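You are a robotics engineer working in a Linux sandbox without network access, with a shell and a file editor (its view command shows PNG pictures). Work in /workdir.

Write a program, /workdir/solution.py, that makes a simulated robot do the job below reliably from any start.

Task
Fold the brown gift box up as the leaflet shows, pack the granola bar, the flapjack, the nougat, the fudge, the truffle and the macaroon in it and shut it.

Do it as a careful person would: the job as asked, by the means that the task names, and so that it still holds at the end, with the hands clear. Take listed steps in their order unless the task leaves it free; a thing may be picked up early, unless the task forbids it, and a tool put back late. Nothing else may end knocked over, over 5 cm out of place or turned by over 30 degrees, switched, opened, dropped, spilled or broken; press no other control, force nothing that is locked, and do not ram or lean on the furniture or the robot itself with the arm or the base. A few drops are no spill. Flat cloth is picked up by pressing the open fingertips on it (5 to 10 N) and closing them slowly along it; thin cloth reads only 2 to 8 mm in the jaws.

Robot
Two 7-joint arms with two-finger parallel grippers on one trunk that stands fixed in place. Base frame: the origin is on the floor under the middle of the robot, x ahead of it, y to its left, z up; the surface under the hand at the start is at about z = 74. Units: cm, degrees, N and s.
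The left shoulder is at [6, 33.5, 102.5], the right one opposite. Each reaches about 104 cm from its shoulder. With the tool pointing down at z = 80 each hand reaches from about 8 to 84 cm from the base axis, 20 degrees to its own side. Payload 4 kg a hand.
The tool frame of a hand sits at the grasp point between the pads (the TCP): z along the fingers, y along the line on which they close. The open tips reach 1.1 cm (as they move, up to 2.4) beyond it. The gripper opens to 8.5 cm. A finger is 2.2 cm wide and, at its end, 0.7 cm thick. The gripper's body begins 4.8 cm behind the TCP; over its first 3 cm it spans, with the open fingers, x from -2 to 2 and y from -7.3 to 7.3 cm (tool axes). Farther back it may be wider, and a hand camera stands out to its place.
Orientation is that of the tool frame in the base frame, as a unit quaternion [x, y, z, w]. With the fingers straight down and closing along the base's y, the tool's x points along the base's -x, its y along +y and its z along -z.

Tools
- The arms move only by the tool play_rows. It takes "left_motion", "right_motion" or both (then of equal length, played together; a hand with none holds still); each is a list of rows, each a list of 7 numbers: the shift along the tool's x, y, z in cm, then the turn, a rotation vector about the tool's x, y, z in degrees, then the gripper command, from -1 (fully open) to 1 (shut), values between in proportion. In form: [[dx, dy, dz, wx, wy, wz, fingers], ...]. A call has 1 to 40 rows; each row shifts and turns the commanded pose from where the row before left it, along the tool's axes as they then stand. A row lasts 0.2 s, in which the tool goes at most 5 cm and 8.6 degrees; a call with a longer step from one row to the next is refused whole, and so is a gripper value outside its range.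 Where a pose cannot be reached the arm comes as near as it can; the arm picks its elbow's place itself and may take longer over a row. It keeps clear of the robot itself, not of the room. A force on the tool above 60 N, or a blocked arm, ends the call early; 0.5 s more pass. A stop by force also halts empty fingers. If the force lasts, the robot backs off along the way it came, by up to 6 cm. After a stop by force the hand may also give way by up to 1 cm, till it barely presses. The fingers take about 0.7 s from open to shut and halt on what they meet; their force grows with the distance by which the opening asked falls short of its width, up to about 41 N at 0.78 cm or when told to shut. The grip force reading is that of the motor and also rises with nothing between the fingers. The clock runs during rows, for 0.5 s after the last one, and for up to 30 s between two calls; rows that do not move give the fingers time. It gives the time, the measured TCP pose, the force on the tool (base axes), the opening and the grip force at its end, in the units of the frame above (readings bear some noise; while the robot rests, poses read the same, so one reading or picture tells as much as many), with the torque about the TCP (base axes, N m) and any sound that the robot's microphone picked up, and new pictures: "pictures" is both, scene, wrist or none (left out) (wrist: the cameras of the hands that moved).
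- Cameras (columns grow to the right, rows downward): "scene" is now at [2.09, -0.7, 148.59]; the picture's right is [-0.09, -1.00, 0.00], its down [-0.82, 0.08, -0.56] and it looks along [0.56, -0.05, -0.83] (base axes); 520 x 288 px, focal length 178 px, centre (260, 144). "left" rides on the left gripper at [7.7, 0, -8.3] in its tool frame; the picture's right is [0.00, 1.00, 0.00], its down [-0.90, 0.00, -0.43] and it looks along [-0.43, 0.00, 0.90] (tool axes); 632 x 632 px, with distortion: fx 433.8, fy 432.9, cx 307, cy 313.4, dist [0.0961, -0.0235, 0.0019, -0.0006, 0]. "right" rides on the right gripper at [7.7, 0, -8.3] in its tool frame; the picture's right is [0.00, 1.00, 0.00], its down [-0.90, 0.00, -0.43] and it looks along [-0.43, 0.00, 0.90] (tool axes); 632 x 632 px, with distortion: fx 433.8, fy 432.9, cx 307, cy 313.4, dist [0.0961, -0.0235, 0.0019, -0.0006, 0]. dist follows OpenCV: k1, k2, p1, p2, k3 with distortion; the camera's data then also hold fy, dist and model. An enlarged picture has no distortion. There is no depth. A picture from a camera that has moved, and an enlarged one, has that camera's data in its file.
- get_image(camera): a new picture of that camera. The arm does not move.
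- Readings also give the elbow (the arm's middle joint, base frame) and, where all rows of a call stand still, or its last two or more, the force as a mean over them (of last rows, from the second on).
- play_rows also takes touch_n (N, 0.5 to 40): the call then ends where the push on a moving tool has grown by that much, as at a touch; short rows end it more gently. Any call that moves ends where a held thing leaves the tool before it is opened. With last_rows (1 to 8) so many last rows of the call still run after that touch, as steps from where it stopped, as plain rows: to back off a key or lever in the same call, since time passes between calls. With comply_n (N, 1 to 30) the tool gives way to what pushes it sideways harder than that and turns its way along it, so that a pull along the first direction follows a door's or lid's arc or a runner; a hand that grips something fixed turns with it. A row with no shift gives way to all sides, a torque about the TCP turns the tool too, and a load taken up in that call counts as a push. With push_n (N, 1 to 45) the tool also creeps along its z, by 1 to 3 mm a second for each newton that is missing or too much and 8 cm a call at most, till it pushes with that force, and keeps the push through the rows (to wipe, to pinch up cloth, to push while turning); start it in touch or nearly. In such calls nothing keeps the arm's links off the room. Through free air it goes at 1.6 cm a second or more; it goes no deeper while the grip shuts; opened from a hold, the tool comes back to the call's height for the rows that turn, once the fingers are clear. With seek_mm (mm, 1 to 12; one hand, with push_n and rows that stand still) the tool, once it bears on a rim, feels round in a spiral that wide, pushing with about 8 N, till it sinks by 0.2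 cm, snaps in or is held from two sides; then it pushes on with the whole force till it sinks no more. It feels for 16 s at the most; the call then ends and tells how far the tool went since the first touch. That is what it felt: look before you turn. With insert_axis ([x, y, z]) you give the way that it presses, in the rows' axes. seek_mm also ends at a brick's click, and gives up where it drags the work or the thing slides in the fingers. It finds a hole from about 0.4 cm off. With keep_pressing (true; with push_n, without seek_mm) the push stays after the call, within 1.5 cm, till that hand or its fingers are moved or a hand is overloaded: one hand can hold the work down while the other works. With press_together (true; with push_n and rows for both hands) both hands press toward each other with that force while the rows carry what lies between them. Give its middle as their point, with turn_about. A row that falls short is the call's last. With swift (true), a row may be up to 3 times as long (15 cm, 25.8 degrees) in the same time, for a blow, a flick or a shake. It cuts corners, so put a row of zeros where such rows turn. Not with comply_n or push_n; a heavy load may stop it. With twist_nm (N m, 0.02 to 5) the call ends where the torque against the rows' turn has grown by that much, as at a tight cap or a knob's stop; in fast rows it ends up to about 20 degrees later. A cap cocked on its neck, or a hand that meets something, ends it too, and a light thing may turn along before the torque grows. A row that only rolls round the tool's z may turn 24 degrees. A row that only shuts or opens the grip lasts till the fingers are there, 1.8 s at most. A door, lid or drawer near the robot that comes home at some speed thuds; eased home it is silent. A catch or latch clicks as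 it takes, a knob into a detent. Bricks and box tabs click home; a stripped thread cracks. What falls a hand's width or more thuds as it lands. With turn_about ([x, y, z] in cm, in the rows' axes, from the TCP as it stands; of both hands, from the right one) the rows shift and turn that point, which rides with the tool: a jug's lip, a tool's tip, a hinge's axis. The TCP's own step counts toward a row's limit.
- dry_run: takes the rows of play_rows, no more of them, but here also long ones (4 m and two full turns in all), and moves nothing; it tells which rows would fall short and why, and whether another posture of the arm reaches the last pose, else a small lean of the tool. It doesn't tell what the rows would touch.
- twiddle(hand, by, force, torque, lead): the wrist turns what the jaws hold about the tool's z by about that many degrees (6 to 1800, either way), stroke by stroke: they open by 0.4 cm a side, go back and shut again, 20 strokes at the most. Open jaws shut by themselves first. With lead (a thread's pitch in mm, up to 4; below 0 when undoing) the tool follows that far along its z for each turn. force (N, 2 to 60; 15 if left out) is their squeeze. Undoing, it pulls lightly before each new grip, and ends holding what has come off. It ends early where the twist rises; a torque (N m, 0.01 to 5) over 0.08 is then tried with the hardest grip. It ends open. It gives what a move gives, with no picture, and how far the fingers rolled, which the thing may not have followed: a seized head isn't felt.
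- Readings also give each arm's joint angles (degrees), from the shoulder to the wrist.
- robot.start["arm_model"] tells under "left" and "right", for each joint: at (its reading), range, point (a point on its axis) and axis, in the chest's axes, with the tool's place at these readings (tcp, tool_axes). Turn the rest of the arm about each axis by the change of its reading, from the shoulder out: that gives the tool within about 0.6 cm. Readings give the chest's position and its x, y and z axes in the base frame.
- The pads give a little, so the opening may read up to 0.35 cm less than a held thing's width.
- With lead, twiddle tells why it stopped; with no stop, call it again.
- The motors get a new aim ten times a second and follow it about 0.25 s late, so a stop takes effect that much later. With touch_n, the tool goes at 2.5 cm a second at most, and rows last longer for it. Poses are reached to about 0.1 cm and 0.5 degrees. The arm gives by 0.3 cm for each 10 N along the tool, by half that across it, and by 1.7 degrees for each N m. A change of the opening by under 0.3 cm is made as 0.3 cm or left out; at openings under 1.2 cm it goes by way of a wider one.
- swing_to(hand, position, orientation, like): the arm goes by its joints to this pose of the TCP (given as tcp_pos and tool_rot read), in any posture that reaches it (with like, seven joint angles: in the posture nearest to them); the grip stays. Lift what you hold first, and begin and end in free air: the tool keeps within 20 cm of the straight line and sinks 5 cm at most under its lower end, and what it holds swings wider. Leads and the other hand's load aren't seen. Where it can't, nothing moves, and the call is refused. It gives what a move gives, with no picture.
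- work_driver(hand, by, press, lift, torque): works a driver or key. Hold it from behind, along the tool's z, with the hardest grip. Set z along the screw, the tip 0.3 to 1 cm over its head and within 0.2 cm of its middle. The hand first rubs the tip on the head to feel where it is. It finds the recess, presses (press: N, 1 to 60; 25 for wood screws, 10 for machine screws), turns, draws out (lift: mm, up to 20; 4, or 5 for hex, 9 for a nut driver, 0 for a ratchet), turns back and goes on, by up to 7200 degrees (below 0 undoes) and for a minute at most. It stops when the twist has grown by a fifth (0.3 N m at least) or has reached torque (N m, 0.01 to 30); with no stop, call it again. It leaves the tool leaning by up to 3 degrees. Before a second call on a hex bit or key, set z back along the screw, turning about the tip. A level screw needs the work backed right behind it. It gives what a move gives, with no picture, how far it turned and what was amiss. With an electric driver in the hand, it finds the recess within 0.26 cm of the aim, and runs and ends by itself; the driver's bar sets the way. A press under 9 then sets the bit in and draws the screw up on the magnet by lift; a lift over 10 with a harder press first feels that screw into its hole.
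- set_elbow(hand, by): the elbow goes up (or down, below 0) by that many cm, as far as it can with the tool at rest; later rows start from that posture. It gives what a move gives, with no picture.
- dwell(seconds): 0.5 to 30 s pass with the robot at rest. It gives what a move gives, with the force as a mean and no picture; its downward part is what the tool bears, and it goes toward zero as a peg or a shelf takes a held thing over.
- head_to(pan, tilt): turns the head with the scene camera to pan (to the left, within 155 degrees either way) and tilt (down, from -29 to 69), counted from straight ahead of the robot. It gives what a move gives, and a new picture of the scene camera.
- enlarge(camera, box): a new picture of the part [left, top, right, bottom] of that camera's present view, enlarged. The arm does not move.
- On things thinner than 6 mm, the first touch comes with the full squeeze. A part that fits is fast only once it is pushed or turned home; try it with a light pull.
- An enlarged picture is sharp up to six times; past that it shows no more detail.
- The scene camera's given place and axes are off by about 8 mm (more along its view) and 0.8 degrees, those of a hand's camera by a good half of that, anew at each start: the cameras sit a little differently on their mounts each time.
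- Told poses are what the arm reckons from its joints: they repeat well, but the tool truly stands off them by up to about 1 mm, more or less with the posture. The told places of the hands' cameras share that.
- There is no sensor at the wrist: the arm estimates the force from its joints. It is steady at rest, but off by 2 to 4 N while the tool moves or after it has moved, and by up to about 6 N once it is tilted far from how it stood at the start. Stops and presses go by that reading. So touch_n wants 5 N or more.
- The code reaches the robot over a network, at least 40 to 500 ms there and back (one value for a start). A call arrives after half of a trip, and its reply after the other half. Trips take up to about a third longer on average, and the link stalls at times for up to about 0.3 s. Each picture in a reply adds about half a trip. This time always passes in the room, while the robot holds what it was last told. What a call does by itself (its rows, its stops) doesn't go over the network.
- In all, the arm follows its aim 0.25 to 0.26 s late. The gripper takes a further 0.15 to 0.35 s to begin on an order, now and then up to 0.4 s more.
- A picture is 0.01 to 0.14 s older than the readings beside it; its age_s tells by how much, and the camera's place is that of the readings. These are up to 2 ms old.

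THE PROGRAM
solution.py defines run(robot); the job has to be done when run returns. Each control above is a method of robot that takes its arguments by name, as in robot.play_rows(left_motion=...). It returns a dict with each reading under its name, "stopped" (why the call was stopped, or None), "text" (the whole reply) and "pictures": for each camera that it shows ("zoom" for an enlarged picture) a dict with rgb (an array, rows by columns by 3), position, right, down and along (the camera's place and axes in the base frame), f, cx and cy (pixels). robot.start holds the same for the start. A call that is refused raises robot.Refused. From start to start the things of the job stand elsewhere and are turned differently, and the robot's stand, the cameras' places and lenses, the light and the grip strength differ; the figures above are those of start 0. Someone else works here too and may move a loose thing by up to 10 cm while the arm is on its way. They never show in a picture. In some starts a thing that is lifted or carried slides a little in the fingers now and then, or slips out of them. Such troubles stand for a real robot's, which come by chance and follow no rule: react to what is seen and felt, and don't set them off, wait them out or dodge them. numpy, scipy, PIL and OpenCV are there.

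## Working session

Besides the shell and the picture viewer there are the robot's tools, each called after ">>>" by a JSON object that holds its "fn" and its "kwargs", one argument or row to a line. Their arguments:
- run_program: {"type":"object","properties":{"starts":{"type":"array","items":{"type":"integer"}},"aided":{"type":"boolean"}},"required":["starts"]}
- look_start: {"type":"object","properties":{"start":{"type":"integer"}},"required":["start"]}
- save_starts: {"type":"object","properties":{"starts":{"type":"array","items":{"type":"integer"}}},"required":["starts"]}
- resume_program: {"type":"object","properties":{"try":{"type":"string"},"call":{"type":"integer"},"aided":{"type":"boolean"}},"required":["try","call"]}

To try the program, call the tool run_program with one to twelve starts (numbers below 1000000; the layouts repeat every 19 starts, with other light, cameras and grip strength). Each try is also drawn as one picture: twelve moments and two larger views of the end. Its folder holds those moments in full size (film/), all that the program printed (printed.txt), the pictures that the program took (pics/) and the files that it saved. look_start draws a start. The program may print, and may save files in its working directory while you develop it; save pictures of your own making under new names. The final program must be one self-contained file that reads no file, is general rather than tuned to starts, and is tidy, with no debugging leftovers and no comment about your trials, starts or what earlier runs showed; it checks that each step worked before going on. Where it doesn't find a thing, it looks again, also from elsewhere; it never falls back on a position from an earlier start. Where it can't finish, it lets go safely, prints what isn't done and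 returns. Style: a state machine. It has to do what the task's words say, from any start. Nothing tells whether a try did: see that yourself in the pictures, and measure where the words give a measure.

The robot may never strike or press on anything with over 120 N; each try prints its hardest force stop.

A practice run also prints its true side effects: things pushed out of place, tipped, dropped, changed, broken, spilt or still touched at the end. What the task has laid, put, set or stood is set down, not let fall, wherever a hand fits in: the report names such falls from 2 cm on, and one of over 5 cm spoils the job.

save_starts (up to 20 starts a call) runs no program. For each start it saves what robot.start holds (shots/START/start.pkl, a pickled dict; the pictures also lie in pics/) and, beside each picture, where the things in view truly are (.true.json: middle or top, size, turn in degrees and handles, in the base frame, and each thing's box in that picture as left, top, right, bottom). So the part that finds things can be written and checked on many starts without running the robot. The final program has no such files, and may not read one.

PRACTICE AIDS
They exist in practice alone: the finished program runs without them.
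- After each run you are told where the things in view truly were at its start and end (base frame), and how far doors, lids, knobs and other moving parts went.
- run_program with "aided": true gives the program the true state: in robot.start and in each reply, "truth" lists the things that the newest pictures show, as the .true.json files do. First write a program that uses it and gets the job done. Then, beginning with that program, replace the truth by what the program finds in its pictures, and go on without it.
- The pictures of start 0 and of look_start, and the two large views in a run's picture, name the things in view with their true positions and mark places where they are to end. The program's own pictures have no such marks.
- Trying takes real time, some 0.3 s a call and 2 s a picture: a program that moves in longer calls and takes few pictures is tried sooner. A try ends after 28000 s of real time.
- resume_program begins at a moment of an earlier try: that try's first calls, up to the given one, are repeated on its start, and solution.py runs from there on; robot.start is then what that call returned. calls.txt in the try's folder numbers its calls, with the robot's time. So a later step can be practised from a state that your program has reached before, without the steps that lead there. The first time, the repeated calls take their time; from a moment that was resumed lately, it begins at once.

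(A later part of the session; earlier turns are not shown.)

View /workdir/tmp/ends_057.png

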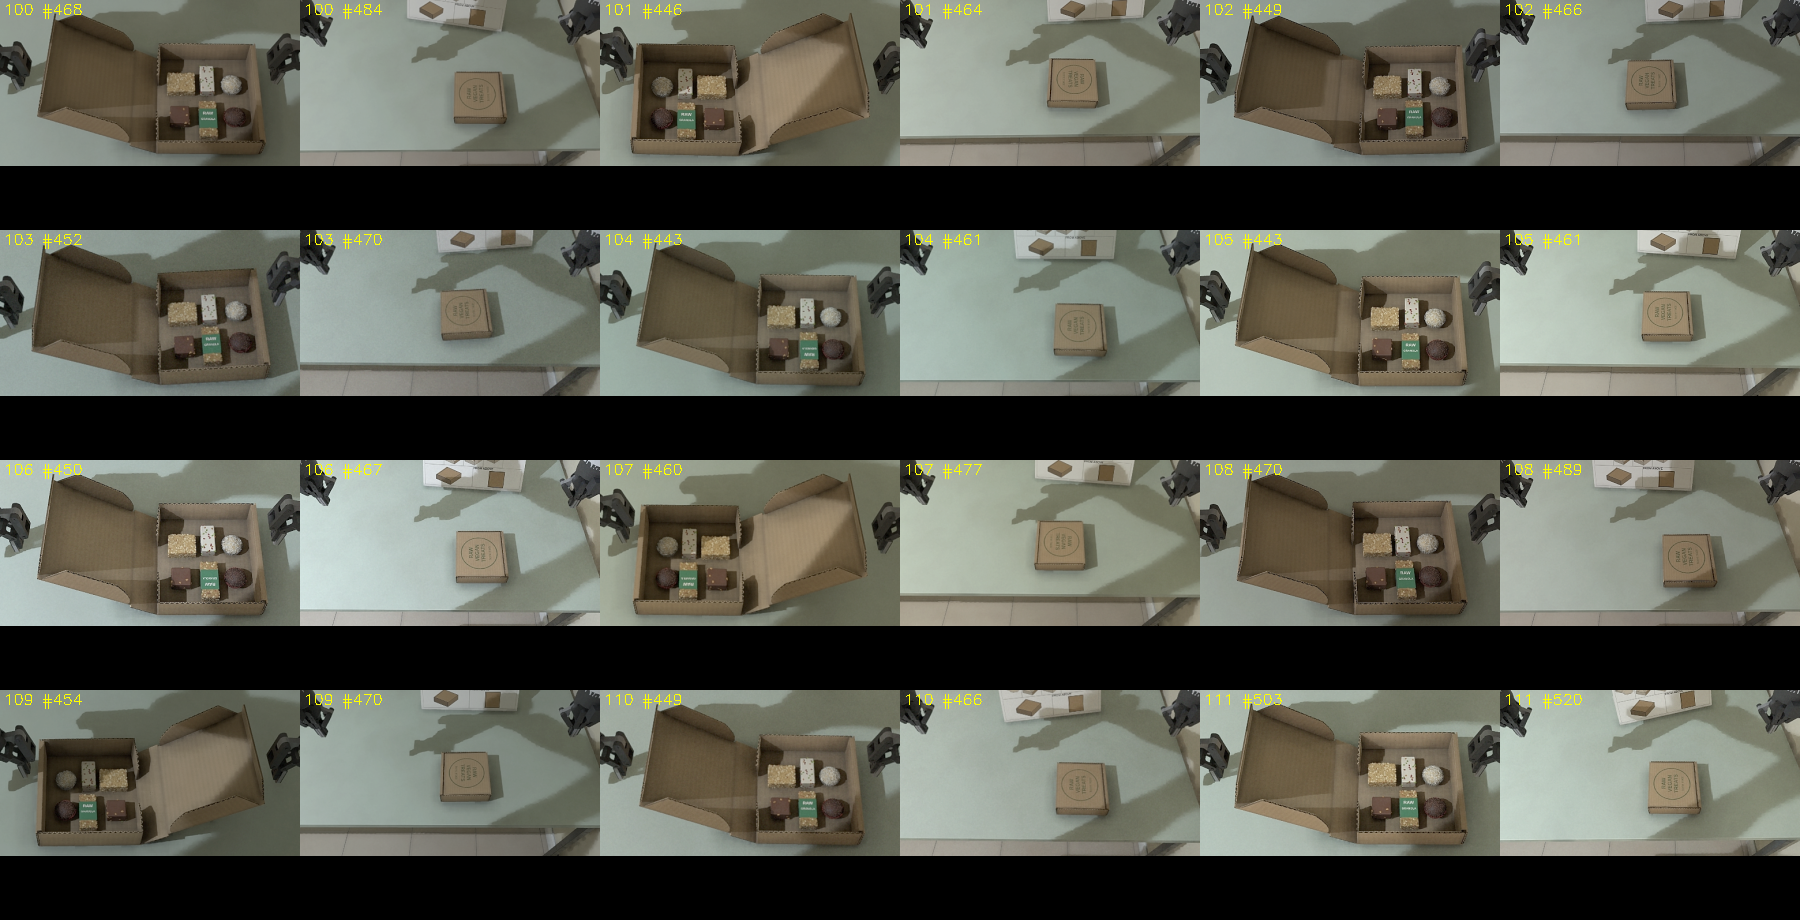

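>>> {"fn": "run_program", "kwargs": {
  "starts": [112,113,114,115,116,117,118,5003,20417,77731,314159,902211],
  "aided": false
}}

```text
start 112: the program ran to its end; ended at 911 s after 429 calls; force stops 0; side effects: none; picture: runs/058_start112/film.png
truly, at the start (base frame, cm): brown gift box middle [60.1, 1.0, 74.1], turned -17.0 degrees; granola bar middle [80.0, -17.1, 74.8], turned -2.0 degrees; brown gift box inside top [60.1, 1.1, 74.3], turned -17.0 degrees; flapjack middle [79.6, -1.5, 74.9], turned 173.0 degrees; nougat middle [71.1, -25.1, 75.0], turned -90.0 degrees; fudge middle [78.9, -10.0, 75.0], turned -110.0 degrees; truffle middle [60.3, -26.7, 75.1], turned 48.0 degrees; macaroon middle [69.4, -31.8, 75.1], turned 90.0 degrees; brown gift box left side middle [49.4, 4.1, 74.1], turned to 0.0 degrees (shut 90.0, open 0.0); brown gift box left back ear middle [52.5, 14.2, 74.1], turned to 0.0 degrees (shut 90.0, open 0.0); brown gift box left front ear middle [46.4, -6.2, 74.1], turned to -0.0 degrees (shut 90.0, open 0.0); brown gift box back wall middle [63.1, 11.1, 74.1], turned to -0.0 degrees (shut 90.0, open 0.0); brown gift box left lid wing middle [56.4, 23.9, 74.1], turned to 0.0 degrees (shut 90.0, open 0.0); brown gift box front wall middle [57.0, -9.2, 74.1], turned to -0.0 degrees (shut 90.0, open 0.0); brown gift box wall top middle [56.3, -11.8, 74.1], turned to -0.0 degrees (shut 90.0, open 0.0); brown gift box inner wall middle [55.5, -14.4, 74.1], turned to 0.0 degrees (shut 90.0, open 0.0)
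truly, at the end (base frame, cm): brown gift box middle [52.8, -2.4, 74.1], turned -2.0 degrees; granola bar middle [49.3, -2.3, 75.1], turned -92.0 degrees; brown gift box inside top [52.8, -2.2, 74.3], turned -2.0 degrees; flapjack middle [53.9, 2.9, 75.2], turned 178.0 degrees; nougat middle [56.3, -2.5, 75.3], turned -92.0 degrees; fudge middle [48.4, 2.3, 75.3], turned -2.0 degrees; truffle middle [49.6, -6.7, 75.4], turned 135.0 degrees; macaroon middle [55.5, -6.7, 75.4], turned 148.0 degrees; brown gift box wall top middle [52.4, -10.3, 79.0], turned to 79.9 degrees (shut 90.0, open 0.0); brown gift box front wall middle [52.4, -10.6, 76.6], turned to 89.5 degrees (shut 90.0, open 0.0); brown gift box inner wall middle [52.4, -9.9, 76.7], turned to 99.1 degrees (shut 90.0, open 0.0); brown gift box lid flap middle [52.5, -9.5, 76.8], turned to 87.6 degrees (shut 90.0, open 0.0); brown gift box lid middle [52.8, -1.8, 78.9], turned to 92.3 degrees (shut 90.0, open 0.0); brown gift box left lid wing middle [44.7, -1.7, 77.0], turned to 92.7 degrees (shut 90.0, open 0.0); brown gift box left side middle [44.1, -2.0, 76.6], turned to 89.3 degrees (shut 90.0, open 0.0); brown gift box left back ear middle [47.1, 5.7, 76.6], turned to 89.5 degrees (shut 90.0, open 0.0)
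truly, parts that move: brown gift box left side turns from 90 (shut) to 0 (open) degrees: 0 at the start, 0 to 150.6 on the way, 89.3 at the end; brown gift box left back ear turns from 90 (shut) to 0 (open) degrees: 0 at the start, -43.9 to 153.5 on the way, 89.5 at the end; brown gift box left front ear turns from 90 (shut) to 0 (open) degrees: -0 at the start, -44 to 153.3 on the way, 89.6 at the end; brown gift box back wall turns from 90 (shut) to 0 (open) degrees: -0 at the start, -0 to 90.5 on the way, 88.4 at the end; brown gift box left lid wing turns from 90 (shut) to 0 (open) degrees: 0 at the start, 0 to 157 on the way, 92.7 at the end; brown gift box front wall turns from 90 (shut) to 0 (open) degrees: -0 at the start, -0 to 92 on the way, 89.5 at the end; brown gift box wall top turns from 90 (shut) to 0 (open) degrees: -0 at the start, -0 to 80.3 on the way, 79.9 at the end; brown gift box inner wall turns from 90 (shut) to 0 (open) degrees: 0 at the start, 0 to 116.7 on the way, 99.1 at the end
granola bar: it has been moved
The box is folded, packed and shut.

start 113: the program ran to its end; ended at 761 s after 410 calls; force stops 0; side effects: gift fudge broken; picture: runs/058_start113/film.png
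truly, at the start (base frame, cm): brown gift box middle [46.6, -14.1, 74.1], turned -10.0 degrees; granola bar middle [68.0, 22.2, 74.8], turned 65.0 degrees; brown gift box inside top [46.6, -13.9, 74.3], turned -10.0 degrees; flapjack middle [70.9, 12.0, 74.9], turned 75.0 degrees; nougat middle [70.2, -4.1, 75.0], turned -85.0 degrees; fudge middle [66.7, -18.7, 75.0], turned -163.0 degrees; truffle middle [76.1, -25.3, 75.1], turned -136.0 degrees; macaroon middle [65.6, -10.9, 75.1], turned 126.0 degrees; brown gift box front wall middle [44.7, -24.5, 74.1], turned to -0.0 degrees (shut 90.0, open 0.0); brown gift box wall top middle [44.2, -27.2, 74.1], turned to -0.0 degrees (shut 90.0, open 0.0); brown gift box inner wall middle [43.8, -29.9, 74.1], turned to 0.0 degrees (shut 90.0, open 0.0); brown gift box lid flap middle [52.0, 15.6, 74.1], turned to 0.0 degrees (shut 90.0, open 0.0); brown gift box right front ear middle [55.6, -26.6, 74.1], turned to -0.0 degrees (shut 90.0, open 0.0); brown gift box lid middle [50.3, 6.2, 74.1], turned to 0.0 degrees (shut 90.0, open 0.0); brown gift box left front ear middle [33.8, -22.7, 74.1], turned to -0.0 degrees (shut 90.0, open 0.0); brown gift box right side middle [57.5, -16.1, 74.1], turned to 0.0 degrees (shut 90.0, open 0.0)
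truly, at the end (base frame, cm): brown gift box middle [44.6, -7.5, 74.1], turned -3.0 degrees; granola bar middle [41.2, -7.6, 75.1], turned 87.0 degrees; brown gift box inside top [44.6, -7.3, 74.3], turned -3.0 degrees; flapjack middle [47.9, -3.5, 75.2], turned -3.0 degrees; nougat middle [48.1, -7.9, 75.3], turned -93.0 degrees; brown gift box wall top middle [44.1, -15.3, 79.0], turned to 80.7 degrees (shut 90.0, open 0.0); brown gift box front wall middle [44.1, -15.6, 76.6], turned to 89.5 degrees (shut 90.0, open 0.0); brown gift box inner wall middle [44.2, -14.9, 76.7], turned to 98.4 degrees (shut 90.0, open 0.0); brown gift box right front ear middle [49.9, -15.6, 76.6], turned to 89.6 degrees (shut 90.0, open 0.0); brown gift box lid flap middle [44.2, -14.5, 76.5], turned to 86.4 degrees (shut 90.0, open 0.0); brown gift box lid middle [44.6, -6.8, 78.7], turned to 93.5 degrees (shut 90.0, open 0.0); brown gift box right lid wing middle [52.7, -7.6, 76.9], turned to 93.2 degrees (shut 90.0, open 0.0); brown gift box right side middle [53.2, -8.0, 76.6], turned to 89.5 degrees (shut 90.0, open 0.0); brown gift box left lid wing middle [36.5, -6.6, 76.9], turned to 92.4 degrees (shut 90.0, open 0.0); brown gift box left side middle [35.9, -7.0, 76.6], turned to 89.5 degrees (shut 90.0, open 0.0); brown gift box right back ear middle [51.0, 0.0, 76.6], turned to 89.5 degrees (shut 90.0, open 0.0)
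truly, parts that move: brown gift box front wall turns from 90 (shut) to 0 (open) degrees: -0 at the start, -0 to 91.3 on the way, 89.5 at the end; brown gift box wall top turns from 90 (shut) to 0 (open) degrees: -0 at the start, -0 to 81.2 on the way, 80.7 at the end; brown gift box inner wall turns from 90 (shut) to 0 (open) degrees: 0 at the start, 0 to 121.1 on the way, 98.4 at the end; brown gift box lid flap turns from 90 (shut) to 0 (open) degrees: 0 at the start, 0 to 117.2 on the way, 86.4 at the end; brown gift box right front ear turns from 90 (shut) to 0 (open) degrees: -0 at the start, -27.9 to 150.5 on the way, 89.6 at the end; brown gift box lid turns from 90 (shut) to 0 (open) degrees: 0 at the start, -2.8 to 93.5 on the way, 93.5 at the end; brown gift box left front ear turns from 90 (shut) to 0 (open) degrees: -0 at the start, -51 to 151.3 on the way, 89.6 at the end; brown gift box right side turns from 90 (shut) to 0 (open) degrees: 0 at the start, 0 to 146.7 on the way, 89.5 at the end
The box is folded, packed and shut.

start 114: the program ran to its end; ended at 762 s after 417 calls; force stops 0; side effects: none; picture: runs/058_start114/film.png
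truly, at the start (base frame, cm): brown gift box middle [45.6, -4.4, 74.1], turned 13.0 degrees; granola bar middle [62.2, 20.0, 74.8], turned -64.0 degrees; brown gift box inside top [45.5, -4.2, 74.3], turned 13.0 degrees; flapjack middle [66.6, 5.4, 74.9], turned 64.0 degrees; nougat middle [67.0, -13.9, 75.0], turned -178.0 degrees; fudge middle [70.9, -20.9, 75.0], turned -83.0 degrees; truffle middle [69.5, -6.0, 75.1], turned 135.0 degrees; macaroon middle [63.3, -19.9, 75.1], turned -180.0 degrees; brown gift box inner wall middle [49.2, -20.0, 74.1], turned to 0.0 degrees (shut 90.0, open 0.0); brown gift box wall top middle [48.6, -17.4, 74.1], turned to -0.0 degrees (shut 90.0, open 0.0); brown gift box front wall middle [48.0, -14.7, 74.1], turned to -0.0 degrees (shut 90.0, open 0.0); brown gift box left front ear middle [37.2, -17.3, 74.1], turned to -0.0 degrees (shut 90.0, open 0.0); brown gift box right front ear middle [58.8, -12.4, 74.1], turned to -0.0 degrees (shut 90.0, open 0.0); brown gift box lid middle [41.0, 15.7, 74.1], turned to 0.0 degrees (shut 90.0, open 0.0); brown gift box right lid wing middle [50.7, 18.3, 74.1], turned to 0.0 degrees (shut 90.0, open 0.0); brown gift box lid flap middle [38.8, 25.1, 74.1], turned to 0.0 degrees (shut 90.0, open 0.0)
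truly, at the end (base frame, cm): brown gift box middle [44.8, -10.6, 74.1], turned 0.0 degrees; granola bar middle [41.6, -10.9, 75.1], turned -90.0 degrees; brown gift box inside top [44.8, -10.4, 74.3], turned 0.0 degrees; flapjack middle [47.9, -6.4, 75.2], turned 1.0 degrees; nougat middle [48.5, -10.8, 75.3], turned 90.0 degrees; brown gift box wall top middle [44.9, -18.5, 79.0], turned to 83.0 degrees (shut 90.0, open 0.0); brown gift box front wall middle [44.9, -18.8, 76.6], turned to 89.4 degrees (shut 90.0, open 0.0); brown gift box inner wall middle [44.9, -18.1, 76.7], turned to 96.1 degrees (shut 90.0, open 0.0); brown gift box lid flap middle [44.9, -17.7, 76.7], turned to 87.2 degrees (shut 90.0, open 0.0); brown gift box right front ear middle [50.6, -18.4, 76.6], turned to 89.6 degrees (shut 90.0, open 0.0); brown gift box lid middle [44.8, -10.0, 78.8], turned to 92.7 degrees (shut 90.0, open 0.0); brown gift box right lid wing middle [52.9, -10.2, 76.9], turned to 93.9 degrees (shut 90.0, open 0.0); brown gift box left lid wing middle [36.8, -10.3, 76.9], turned to 93.5 degrees (shut 90.0, open 0.0); brown gift box right side middle [53.5, -10.6, 76.6], turned to 89.3 degrees (shut 90.0, open 0.0); brown gift box left side middle [36.2, -10.6, 76.6], turned to 89.3 degrees (shut 90.0, open 0.0); brown gift box back wall middle [44.8, -2.4, 76.6], turned to 88.4 degrees (shut 90.0, open 0.0)
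truly, parts that move: brown gift box inner wall turns from 90 (shut) to 0 (open) degrees: 0 at the start, 0 to 124 on the way, 96.1 at the end; brown gift box wall top turns from 90 (shut) to 0 (open) degrees: -0 at the start, -0 to 83.2 on the way, 83 at the end; brown gift box front wall turns from 90 (shut) to 0 (open) degrees: -0 at the start, -0 to 91.2 on the way, 89.4 at the end; brown gift box left front ear turns from 90 (shut) to 0 (open) degrees: -0 at the start, -57.9 to 153.5 on the way, 89.6 at the end; brown gift box right front ear turns from 90 (shut) to 0 (open) degrees: -0 at the start, -27.9 to 151.7 on the way, 89.6 at the end; brown gift box lid turns from 90 (shut) to 0 (open) degrees: 0 at the start, -1.8 to 92.7 on the way, 92.7 at the end; brown gift box right lid wing turns from 90 (shut) to 0 (open) degrees: 0 at the start, 0 to 159.5 on the way, 93.9 at the end; brown gift box lid flap turns from 90 (shut) to 0 (open) degrees: 0 at the start, 0 to 117.2 on the way, 87.2 at the end
nougat: it has been moved
The box is folded, packed and shut.

start 115: the program ran to its end; ended at 773 s after 409 calls; force stops 0; side effects: none; picture: runs/058_start115/film.png
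truly, at the start (base frame, cm): brown gift box middle [38.4, 9.8, 74.1], turned -11.0 degrees; granola bar middle [65.6, 0.0, 74.8], turned 79.0 degrees; brown gift box inside top [38.5, 10.0, 74.3], turned -11.0 degrees; flapjack middle [62.7, 7.0, 74.9], turned 118.0 degrees; nougat middle [51.4, -21.5, 75.0], turned 146.0 degrees; fudge middle [63.6, 13.9, 75.0], turned 74.0 degrees; truffle middle [66.8, -17.5, 75.1], turned 87.0 degrees; macaroon middle [57.3, -1.0, 75.1], turned 61.0 degrees; brown gift box right lid wing middle [52.3, 28.5, 74.1], turned to 0.0 degrees (shut 90.0, open 0.0); brown gift box right front ear middle [47.2, -2.8, 74.1], turned to -0.0 degrees (shut 90.0, open 0.0); brown gift box right back ear middle [51.3, 18.0, 74.1], turned to 0.0 degrees (shut 90.0, open 0.0); brown gift box lid middle [42.3, 30.1, 74.1], turned to 0.0 degrees (shut 90.0, open 0.0); brown gift box back wall middle [40.4, 20.2, 74.1], turned to -0.0 degrees (shut 90.0, open 0.0); brown gift box inner wall middle [35.4, -5.9, 74.1], turned to 0.0 degrees (shut 90.0, open 0.0); brown gift box wall top middle [35.9, -3.3, 74.1], turned to -0.0 degrees (shut 90.0, open 0.0); brown gift box lid flap middle [44.2, 39.5, 74.1], turned to 0.0 degrees (shut 90.0, open 0.0)
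truly, at the end (base frame, cm): brown gift box middle [40.0, -4.0, 74.1], turned 0.0 degrees; granola bar middle [36.6, -4.0, 75.1], turned 90.0 degrees; brown gift box inside top [40.0, -3.8, 74.3], turned 0.0 degrees; flapjack middle [43.0, 0.3, 75.2], turned 179.0 degrees; nougat middle [43.6, -4.1, 75.3], turned 90.0 degrees; fudge middle [37.1, 0.5, 75.3], turned 0.0 degrees; truffle middle [37.0, -8.2, 75.4], turned 176.0 degrees; macaroon middle [42.9, -8.3, 75.4], turned 91.0 degrees; brown gift box wall top middle [40.0, -11.9, 79.0], turned to 82.4 degrees (shut 90.0, open 0.0); brown gift box front wall middle [40.0, -12.2, 76.6], turned to 89.4 degrees (shut 90.0, open 0.0); brown gift box inner wall middle [40.0, -11.5, 76.7], turned to 96.7 degrees (shut 90.0, open 0.0); brown gift box lid flap middle [40.0, -11.0, 76.6], turned to 85.6 degrees (shut 90.0, open 0.0); brown gift box lid middle [40.0, -3.3, 78.7], turned to 94.1 degrees (shut 90.0, open 0.0); brown gift box right side middle [48.7, -4.1, 76.6], turned to 89.5 degrees (shut 90.0, open 0.0); brown gift box right lid wing middle [48.2, -3.6, 76.9], turned to 91.6 degrees (shut 90.0, open 0.0); brown gift box left lid wing middle [32.0, -3.5, 76.9], turned to 93.7 degrees (shut 90.0, open 0.0)
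truly, parts that move: brown gift box right lid wing turns from 90 (shut) to 0 (open) degrees: 0 at the start, 0 to 155.8 on the way, 91.6 at the end; brown gift box right front ear turns from 90 (shut) to 0 (open) degrees: -0 at the start, -27.9 to 151.8 on the way, 89.6 at the end; brown gift box right back ear turns from 90 (shut) to 0 (open) degrees: 0 at the start, -27.9 to 149.8 on the way, 89.4 at the end; brown gift box lid turns from 90 (shut) to 0 (open) degrees: 0 at the start, -1 to 94.1 on the way, 94.1 at the end; brown gift box back wall turns from 90 (shut) to 0 (open) degrees: -0 at the start, -0 to 90.5 on the way, 87.5 at the end; brown gift box inner wall turns from 90 (shut) to 0 (open) degrees: 0 at the start, 0 to 122.6 on the way, 96.7 at the end; brown gift box wall top turns from 90 (shut) to 0 (open) degrees: -0 at the start, -0 to 82.5 on the way, 82.4 at the end; brown gift box lid flap turns from 90 (shut) to 0 (open) degrees: 0 at the start, 0 to 115.3 on the way, 85.6 at the end
The box is folded, packed and shut.

start 116: the program ran to its end; ended at 873 s after 434 calls; force stops 0; side effects: none; picture: runs/058_start116/film.png
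truly, at the start (base frame, cm): brown gift box middle [35.4, -0.5, 74.1], turned 10.0 degrees; granola bar middle [57.8, 30.8, 74.8], turned 80.0 degrees; brown gift box inside top [35.4, -0.3, 74.3], turned 10.0 degrees; flapjack middle [59.4, 8.2, 74.9], turned 75.0 degrees; nougat middle [67.3, 10.6, 75.0], turned -22.0 degrees; fudge middle [53.7, 15.1, 75.0], turned -148.0 degrees; truffle middle [60.4, -20.3, 75.1], turned 72.0 degrees; macaroon middle [62.7, -7.5, 75.1], turned 87.0 degrees; brown gift box right front ear middle [48.2, -9.1, 74.1], turned to -0.0 degrees (shut 90.0, open 0.0); brown gift box right lid wing middle [41.7, 21.9, 74.1], turned to 0.0 degrees (shut 90.0, open 0.0); brown gift box inner wall middle [38.3, -16.3, 74.1], turned to 0.0 degrees (shut 90.0, open 0.0); brown gift box wall top middle [37.8, -13.6, 74.1], turned to -0.0 degrees (shut 90.0, open 0.0); brown gift box front wall middle [37.3, -10.9, 74.1], turned to -0.0 degrees (shut 90.0, open 0.0); brown gift box right back ear middle [44.5, 11.8, 74.1], turned to 0.0 degrees (shut 90.0, open 0.0); brown gift box right side middle [46.3, 1.4, 74.1], turned to 0.0 degrees (shut 90.0, open 0.0); brown gift box lid flap middle [30.1, 29.3, 74.1], turned to 0.0 degrees (shut 90.0, open 0.0)
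truly, at the end (base frame, cm): brown gift box middle [37.9, -14.1, 74.1], turned 0.0 degrees; granola bar middle [34.5, -14.4, 75.1], turned 90.0 degrees; brown gift box inside top [37.9, -14.0, 74.3], turned 0.0 degrees; flapjack middle [40.9, -10.1, 75.2], turned 0.0 degrees; nougat middle [41.5, -14.4, 75.3], turned -90.0 degrees; fudge middle [35.0, -9.8, 75.3], turned 180.0 degrees; brown gift box wall top middle [37.8, -22.0, 79.0], turned to 81.6 degrees (shut 90.0, open 0.0); brown gift box right front ear middle [43.6, -22.0, 76.6], turned to 89.6 degrees (shut 90.0, open 0.0); brown gift box front wall middle [37.8, -22.3, 76.6], turned to 89.5 degrees (shut 90.0, open 0.0); brown gift box inner wall middle [37.8, -21.6, 76.7], turned to 97.4 degrees (shut 90.0, open 0.0); brown gift box lid flap middle [37.8, -21.2, 76.6], turned to 86.7 degrees (shut 90.0, open 0.0); brown gift box lid middle [37.9, -13.5, 78.8], turned to 93.1 degrees (shut 90.0, open 0.0); brown gift box right lid wing middle [46.0, -13.8, 76.9], turned to 93.3 degrees (shut 90.0, open 0.0); brown gift box right side middle [46.6, -14.2, 76.6], turned to 89.4 degrees (shut 90.0, open 0.0); brown gift box left lid wing middle [29.8, -13.7, 76.9], turned to 92.9 degrees (shut 90.0, open 0.0); brown gift box left side middle [29.2, -14.1, 76.6], turned to 89.4 degrees (shut 90.0, open 0.0)
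truly, parts that move: brown gift box right front ear turns from 90 (shut) to 0 (open) degrees: -0 at the start, -27.9 to 150.5 on the way, 89.6 at the end; brown gift box right lid wing turns from 90 (shut) to 0 (open) degrees: 0 at the start, 0 to 158.2 on the way, 93.3 at the end; brown gift box inner wall turns from 90 (shut) to 0 (open) degrees: 0 at the start, 0 to 125 on the way, 97.4 at the end; brown gift box wall top turns from 90 (shut) to 0 (open) degrees: -0 at the start, -0 to 81.9 on the way, 81.6 at the end; brown gift box front wall turns from 90 (shut) to 0 (open) degrees: -0 at the start, -0 to 91.1 on the way, 89.5 at the end; brown gift box right back ear turns from 90 (shut) to 0 (open) degrees: 0 at the start, -27.9 to 151 on the way, 89.4 at the end; brown gift box right side turns from 90 (shut) to 0 (open) degrees: 0 at the start, 0 to 146.5 on the way, 89.4 at the end; brown gift box lid flap turns from 90 (shut) to 0 (open) degrees: 0 at the start, 0 to 115 on the way, 86.7 at the end
The box is folded, packed and shut.

start 117: the program ran to its end; ended at 781 s after 419 calls; force stops 0; side effects: none; picture: runs/058_start117/film.png
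truly, at the start (base frame, cm): brown gift box middle [40.7, 1.6, 74.1], turned 12.0 degrees; granola bar middle [67.7, 3.7, 74.8], turned -18.0 degrees; brown gift box inside top [40.6, 1.7, 74.3], turned 12.0 degrees; flapjack middle [60.5, -1.9, 74.9], turned 47.0 degrees; nougat middle [55.9, 21.2, 75.0], turned 107.0 degrees; fudge middle [59.7, 11.0, 75.0], turned -165.0 degrees; truffle middle [61.1, -9.6, 75.1], turned -59.0 degrees; macaroon middle [64.2, -16.8, 75.1], turned 28.0 degrees; brown gift box right lid wing middle [46.0, 24.2, 74.1], turned to 0.0 degrees (shut 90.0, open 0.0); brown gift box right back ear middle [49.2, 14.2, 74.1], turned to 0.0 degrees (shut 90.0, open 0.0); brown gift box lid middle [36.2, 21.7, 74.1], turned to 0.0 degrees (shut 90.0, open 0.0); brown gift box back wall middle [38.4, 11.9, 74.1], turned to -0.0 degrees (shut 90.0, open 0.0); brown gift box lid flap middle [34.2, 31.1, 74.1], turned to 0.0 degrees (shut 90.0, open 0.0); brown gift box right side middle [51.5, 3.9, 74.1], turned to 0.0 degrees (shut 90.0, open 0.0); brown gift box inner wall middle [44.1, -14.1, 74.1], turned to 0.0 degrees (shut 90.0, open 0.0); brown gift box wall top middle [43.5, -11.5, 74.1], turned to -0.0 degrees (shut 90.0, open 0.0)
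truly, at the end (base frame, cm): brown gift box middle [39.6, -8.3, 74.1], turned -1.0 degrees; brown gift box inside top [39.6, -8.2, 74.3], turned -1.0 degrees; fudge middle [36.8, -4.0, 75.3], turned 179.0 degrees; brown gift box wall top middle [39.4, -16.2, 79.0], turned to 83.7 degrees (shut 90.0, open 0.0); brown gift box right front ear middle [45.2, -16.3, 76.6], turned to 89.6 degrees (shut 90.0, open 0.0); brown gift box front wall middle [39.4, -16.5, 76.6], turned to 89.4 degrees (shut 90.0, open 0.0); brown gift box inner wall middle [39.4, -15.8, 76.7], turned to 95.4 degrees (shut 90.0, open 0.0); brown gift box lid flap middle [39.5, -15.4, 76.7], turned to 86.0 degrees (shut 90.0, open 0.0); brown gift box lid middle [39.6, -7.6, 78.8], turned to 93.7 degrees (shut 90.0, open 0.0); brown gift box right lid wing middle [47.7, -8.1, 76.9], turned to 91.8 degrees (shut 90.0, open 0.0); brown gift box right side middle [48.3, -8.5, 76.6], turned to 89.4 degrees (shut 90.0, open 0.0); brown gift box left lid wing middle [31.5, -7.8, 76.9], turned to 92.9 degrees (shut 90.0, open 0.0); brown gift box left side middle [30.9, -8.2, 76.6], turned to 89.4 degrees (shut 90.0, open 0.0); brown gift box back wall middle [39.7, -0.1, 76.6], turned to 87.5 degrees (shut 90.0, open 0.0)
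truly, parts that move: brown gift box right lid wing turns from 90 (shut) to 0 (open) degrees: 0 at the start, 0 to 156.2 on the way, 91.8 at the end; brown gift box right back ear turns from 90 (shut) to 0 (open) degrees: 0 at the start, -36.4 to 150.1 on the way, 89.4 at the end; brown gift box lid turns from 90 (shut) to 0 (open) degrees: 0 at the start, -0.8 to 93.7 on the way, 93.7 at the end; brown gift box back wall turns from 90 (shut) to 0 (open) degrees: -0 at the start, -0 to 90.5 on the way, 87.5 at the end; brown gift box lid flap turns from 90 (shut) to 0 (open) degrees: 0 at the start, 0 to 116.7 on the way, 86 at the end; brown gift box right side turns from 90 (shut) to 0 (open) degrees: 0 at the start, 0 to 148.8 on the way, 89.4 at the end; brown gift box inner wall turns from 90 (shut) to 0 (open) degrees: 0 at the start, 0 to 124.2 on the way, 95.4 at the end; brown gift box wall top turns from 90 (shut) to 0 (open) degrees: -0 at the start, -0 to 84 on the way, 83.7 at the end
fudge: it slipped out of the fingers
The box is folded, packed and shut.

start 118: the program ran to its end; ended at 977 s after 445 calls; force stops 0; side effects: none; picture: runs/058_start118/film.png
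truly, at the start (base frame, cm): brown gift box middle [47.1, -8.3, 74.1], turned 157.0 degrees; granola bar middle [58.8, 11.8, 74.8], turned -86.0 degrees; brown gift box inside top [47.1, -8.5, 74.3], turned 157.0 degrees; flapjack middle [73.7, 13.1, 74.9], turned -173.0 degrees; nougat middle [75.4, 19.7, 75.0], turned -87.0 degrees; fudge middle [77.3, -15.0, 75.0], turned 88.0 degrees; truffle middle [69.5, -22.3, 75.1], turned 122.0 degrees; macaroon middle [74.5, -6.3, 75.1], turned -172.0 degrees; brown gift box left back ear middle [53.2, -22.3, 74.1], turned to 0.0 degrees (shut 90.0, open 0.0); brown gift box left lid wing middle [48.2, -31.5, 74.1], turned to 0.0 degrees (shut 90.0, open 0.0); brown gift box back wall middle [43.0, -18.0, 74.1], turned to -0.0 degrees (shut 90.0, open 0.0); brown gift box lid middle [39.0, -27.3, 74.1], turned to -0.0 degrees (shut 90.0, open 0.0); brown gift box left side middle [57.3, -12.6, 74.1], turned to -0.0 degrees (shut 90.0, open 0.0); brown gift box lid flap middle [35.3, -36.1, 74.1], turned to 0.0 degrees (shut 90.0, open 0.0); brown gift box right lid wing middle [29.7, -23.6, 74.1], turned to 0.0 degrees (shut 90.0, open 0.0); brown gift box right back ear middle [32.8, -13.6, 74.1], turned to 0.0 degrees (shut 90.0, open 0.0)
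truly, at the end (base frame, cm): brown gift box middle [49.3, 4.5, 74.1], turned 179.0 degrees; granola bar middle [45.9, 4.6, 75.1], turned -91.0 degrees; brown gift box inside top [49.3, 4.4, 74.3], turned 179.0 degrees; flapjack middle [52.1, 0.5, 75.2], turned 179.0 degrees; nougat middle [52.9, 4.7, 75.3], turned -91.0 degrees; fudge middle [46.2, 0.3, 75.3], turned 179.0 degrees; truffle middle [46.4, 8.7, 75.4], turned -149.0 degrees; macaroon middle [52.3, 8.6, 75.4], turned -142.0 degrees; brown gift box wall top middle [49.5, 12.4, 79.0], turned to 81.2 degrees (shut 90.0, open 0.0); brown gift box front wall middle [49.5, 12.7, 76.6], turned to 89.5 degrees (shut 90.0, open 0.0); brown gift box inner wall middle [49.4, 12.0, 76.7], turned to 97.9 degrees (shut 90.0, open 0.0); brown gift box lid flap middle [49.4, 11.6, 76.6], turned to 88.6 degrees (shut 90.0, open 0.0); brown gift box back wall middle [49.2, -3.6, 76.6], turned to 89.7 degrees (shut 90.0, open 0.0); brown gift box right back ear middle [43.2, -3.2, 76.6], turned to 89.6 degrees (shut 90.0, open 0.0); brown gift box left back ear middle [55.1, -3.4, 76.6], turned to 89.6 degrees (shut 90.0, open 0.0); brown gift box lid middle [49.3, 4.0, 78.8], turned to 91.6 degrees (shut 90.0, open 0.0)
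truly, parts that move: brown gift box left back ear turns from 90 (shut) to 0 (open) degrees: 0 at the start, -27.7 to 149.1 on the way, 89.6 at the end; brown gift box left lid wing turns from 90 (shut) to 0 (open) degrees: 0 at the start, 0 to 157.1 on the way, 92.7 at the end; brown gift box back wall turns from 90 (shut) to 0 (open) degrees: -0 at the start, -0 to 90.5 on the way, 89.7 at the end; brown gift box lid turns from 90 (shut) to 0 (open) degrees: -0 at the start, -0.8 to 91.6 on the way, 91.6 at the end; brown gift box left side turns from 90 (shut) to 0 (open) degrees: -0 at the start, -0 to 146.1 on the way, 89.3 at the end; brown gift box lid flap turns from 90 (shut) to 0 (open) degrees: 0 at the start, 0 to 116 on the way, 88.6 at the end; brown gift box right lid wing turns from 90 (shut) to 0 (open) degrees: 0 at the start, 0 to 158.4 on the way, 93.6 at the end; brown gift box right back ear turns from 90 (shut) to 0 (open) degrees: 0 at the start, -47.6 to 153.7 on the way, 89.6 at the end
flapjack: it slipped out of the fingers
The box is folded, packed and shut.

start 5003: the program ran to its end; ended at 793 s after 423 calls; force stops 0; side effects: none; picture: runs/058_start5003/film.png
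truly, at the start (base frame, cm): brown gift box middle [47.1, -5.9, 74.1], turned 164.0 degrees; granola bar middle [68.5, -3.0, 74.8], turned -62.0 degrees; brown gift box inside top [47.0, -6.1, 74.3], turned 164.0 degrees; flapjack middle [62.6, 14.0, 74.9], turned 39.0 degrees; nougat middle [62.9, -19.8, 75.0], turned 129.0 degrees; fudge middle [71.3, -19.9, 75.0], turned -169.0 degrees; truffle middle [69.4, -33.7, 75.1], turned -162.0 degrees; macaroon middle [65.2, -27.1, 75.1], turned -9.0 degrees; brown gift box left lid wing middle [51.1, -28.8, 74.1], turned to 0.0 degrees (shut 90.0, open 0.0); brown gift box lid middle [41.5, -25.8, 74.1], turned to 0.0 degrees (shut 90.0, open 0.0); brown gift box lid flap middle [39.0, -35.1, 74.1], turned to 0.0 degrees (shut 90.0, open 0.0); brown gift box right front ear middle [39.3, 7.4, 74.1], turned to -0.0 degrees (shut 90.0, open 0.0); brown gift box inner wall middle [51.4, 9.5, 74.1], turned to 0.0 degrees (shut 90.0, open 0.0); brown gift box back wall middle [44.2, -16.1, 74.1], turned to -0.0 degrees (shut 90.0, open 0.0); brown gift box wall top middle [50.6, 6.9, 74.1], turned to -0.0 degrees (shut 90.0, open 0.0); brown gift box left back ear middle [54.9, -19.0, 74.1], turned to 0.0 degrees (shut 90.0, open 0.0)
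truly, at the end (base frame, cm): brown gift box middle [44.8, -2.9, 74.1], turned 178.0 degrees; granola bar middle [41.1, -2.6, 75.1], turned -92.0 degrees; brown gift box inside top [44.8, -3.1, 74.3], turned 178.0 degrees; flapjack middle [47.5, -7.2, 75.2], turned -2.0 degrees; nougat middle [48.1, -2.7, 75.3], turned 88.0 degrees; fudge middle [41.6, -7.2, 75.3], turned -92.0 degrees; truffle middle [41.9, 1.2, 75.4], turned -76.0 degrees; macaroon middle [47.8, 1.3, 75.4], turned 48.0 degrees; brown gift box back wall middle [44.5, -11.1, 76.6], turned to 87.4 degrees (shut 90.0, open 0.0); brown gift box left back ear middle [50.5, -10.9, 76.6], turned to 89.4 degrees (shut 90.0, open 0.0); brown gift box right back ear middle [38.5, -10.5, 76.6], turned to 89.4 degrees (shut 90.0, open 0.0); brown gift box lid middle [44.8, -3.6, 79.0], turned to 92.6 degrees (shut 90.0, open 0.0); brown gift box right lid wing middle [36.6, -3.0, 77.1], turned to 92.6 degrees (shut 90.0, open 0.0); brown gift box left side middle [53.5, -3.2, 76.6], turned to 89.2 degrees (shut 90.0, open 0.0); brown gift box right side middle [36.1, -2.6, 76.6], turned to 89.2 degrees (shut 90.0, open 0.0); brown gift box wall top middle [45.0, 5.0, 79.0], turned to 81.1 degrees (shut 90.0, open 0.0)
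truly, parts that move: brown gift box left lid wing turns from 90 (shut) to 0 (open) degrees: 0 at the start, 0 to 156.9 on the way, 92.1 at the end; brown gift box lid turns from 90 (shut) to 0 (open) degrees: 0 at the start, -0.8 to 92.6 on the way, 92.6 at the end; brown gift box lid flap turns from 90 (shut) to 0 (open) degrees: 0 at the start, 0 to 116.2 on the way, 91.5 at the end; brown gift box right front ear turns from 90 (shut) to 0 (open) degrees: -0 at the start, -53.4 to 153.4 on the way, 89.6 at the end; brown gift box inner wall turns from 90 (shut) to 0 (open) degrees: 0 at the start, 0 to 122.9 on the way, 97.9 at the end; brown gift box back wall turns from 90 (shut) to 0 (open) degrees: -0 at the start, -0 to 90.5 on the way, 87.4 at the end; brown gift box wall top turns from 90 (shut) to 0 (open) degrees: -0 at the start, -0 to 81.4 on the way, 81.1 at the end; brown gift box left back ear turns from 90 (shut) to 0 (open) degrees: 0 at the start, -27.9 to 150.1 on the way, 89.4 at the end
The box is folded, packed and shut.

start 20417: the program ran to its end; ended at 849 s after 422 calls; force stops 0; side effects: none; picture: runs/058_start20417/film.png
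truly, at the start (base frame, cm): brown gift box middle [37.5, -9.6, 74.1], turned -11.0 degrees; granola bar middle [65.8, 16.6, 74.8], turned 91.0 degrees; brown gift box inside top [37.5, -9.4, 74.3], turned -11.0 degrees; flapjack middle [64.1, 7.6, 74.9], turned -141.0 degrees; nougat middle [57.6, -5.0, 75.0], turned 98.0 degrees; fudge middle [66.5, -4.3, 75.0], turned -31.0 degrees; truffle middle [64.8, -19.8, 75.1], turned -29.0 degrees; macaroon middle [57.5, -15.5, 75.1], turned -169.0 degrees; brown gift box right lid wing middle [51.2, 9.1, 74.1], turned to 0.0 degrees (shut 90.0, open 0.0); brown gift box lid middle [41.3, 10.7, 74.1], turned to 0.0 degrees (shut 90.0, open 0.0); brown gift box lid flap middle [43.0, 20.1, 74.1], turned to 0.0 degrees (shut 90.0, open 0.0); brown gift box right back ear middle [50.3, -1.3, 74.1], turned to 0.0 degrees (shut 90.0, open 0.0); brown gift box back wall middle [39.4, 0.8, 74.1], turned to -0.0 degrees (shut 90.0, open 0.0); brown gift box left lid wing middle [31.5, 12.8, 74.1], turned to 0.0 degrees (shut 90.0, open 0.0); brown gift box right front ear middle [46.3, -22.2, 74.1], turned to -0.0 degrees (shut 90.0, open 0.0); brown gift box right side middle [48.3, -11.6, 74.1], turned to 0.0 degrees (shut 90.0, open 0.0)
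truly, at the end (base frame, cm): brown gift box middle [40.2, -6.7, 74.1], turned 0.0 degrees; granola bar middle [36.8, -6.9, 75.1], turned 91.0 degrees; brown gift box inside top [40.2, -6.6, 74.3], turned 0.0 degrees; flapjack middle [43.2, -2.6, 75.2], turned -179.0 degrees; nougat middle [43.9, -6.9, 75.3], turned 91.0 degrees; brown gift box wall top middle [40.3, -14.6, 79.0], turned to 81.2 degrees (shut 90.0, open 0.0); brown gift box right front ear middle [46.0, -14.6, 76.6], turned to 89.6 degrees (shut 90.0, open 0.0); brown gift box front wall middle [40.3, -14.9, 76.6], turned to 89.5 degrees (shut 90.0, open 0.0); brown gift box inner wall middle [40.3, -14.2, 76.7], turned to 97.8 degrees (shut 90.0, open 0.0); brown gift box lid flap middle [40.3, -13.8, 76.7], turned to 87.2 degrees (shut 90.0, open 0.0); brown gift box lid middle [40.2, -6.1, 78.8], turned to 92.7 degrees (shut 90.0, open 0.0); brown gift box right lid wing middle [48.3, -6.3, 77.0], turned to 93.0 degrees (shut 90.0, open 0.0); brown gift box right side middle [48.9, -6.7, 76.6], turned to 89.3 degrees (shut 90.0, open 0.0); brown gift box left lid wing middle [32.1, -6.4, 77.0], turned to 92.7 degrees (shut 90.0, open 0.0); brown gift box left side middle [31.6, -6.8, 76.6], turned to 89.4 degrees (shut 90.0, open 0.0); brown gift box right back ear middle [46.2, 1.1, 76.6], turned to 89.5 degrees (shut 90.0, open 0.0)
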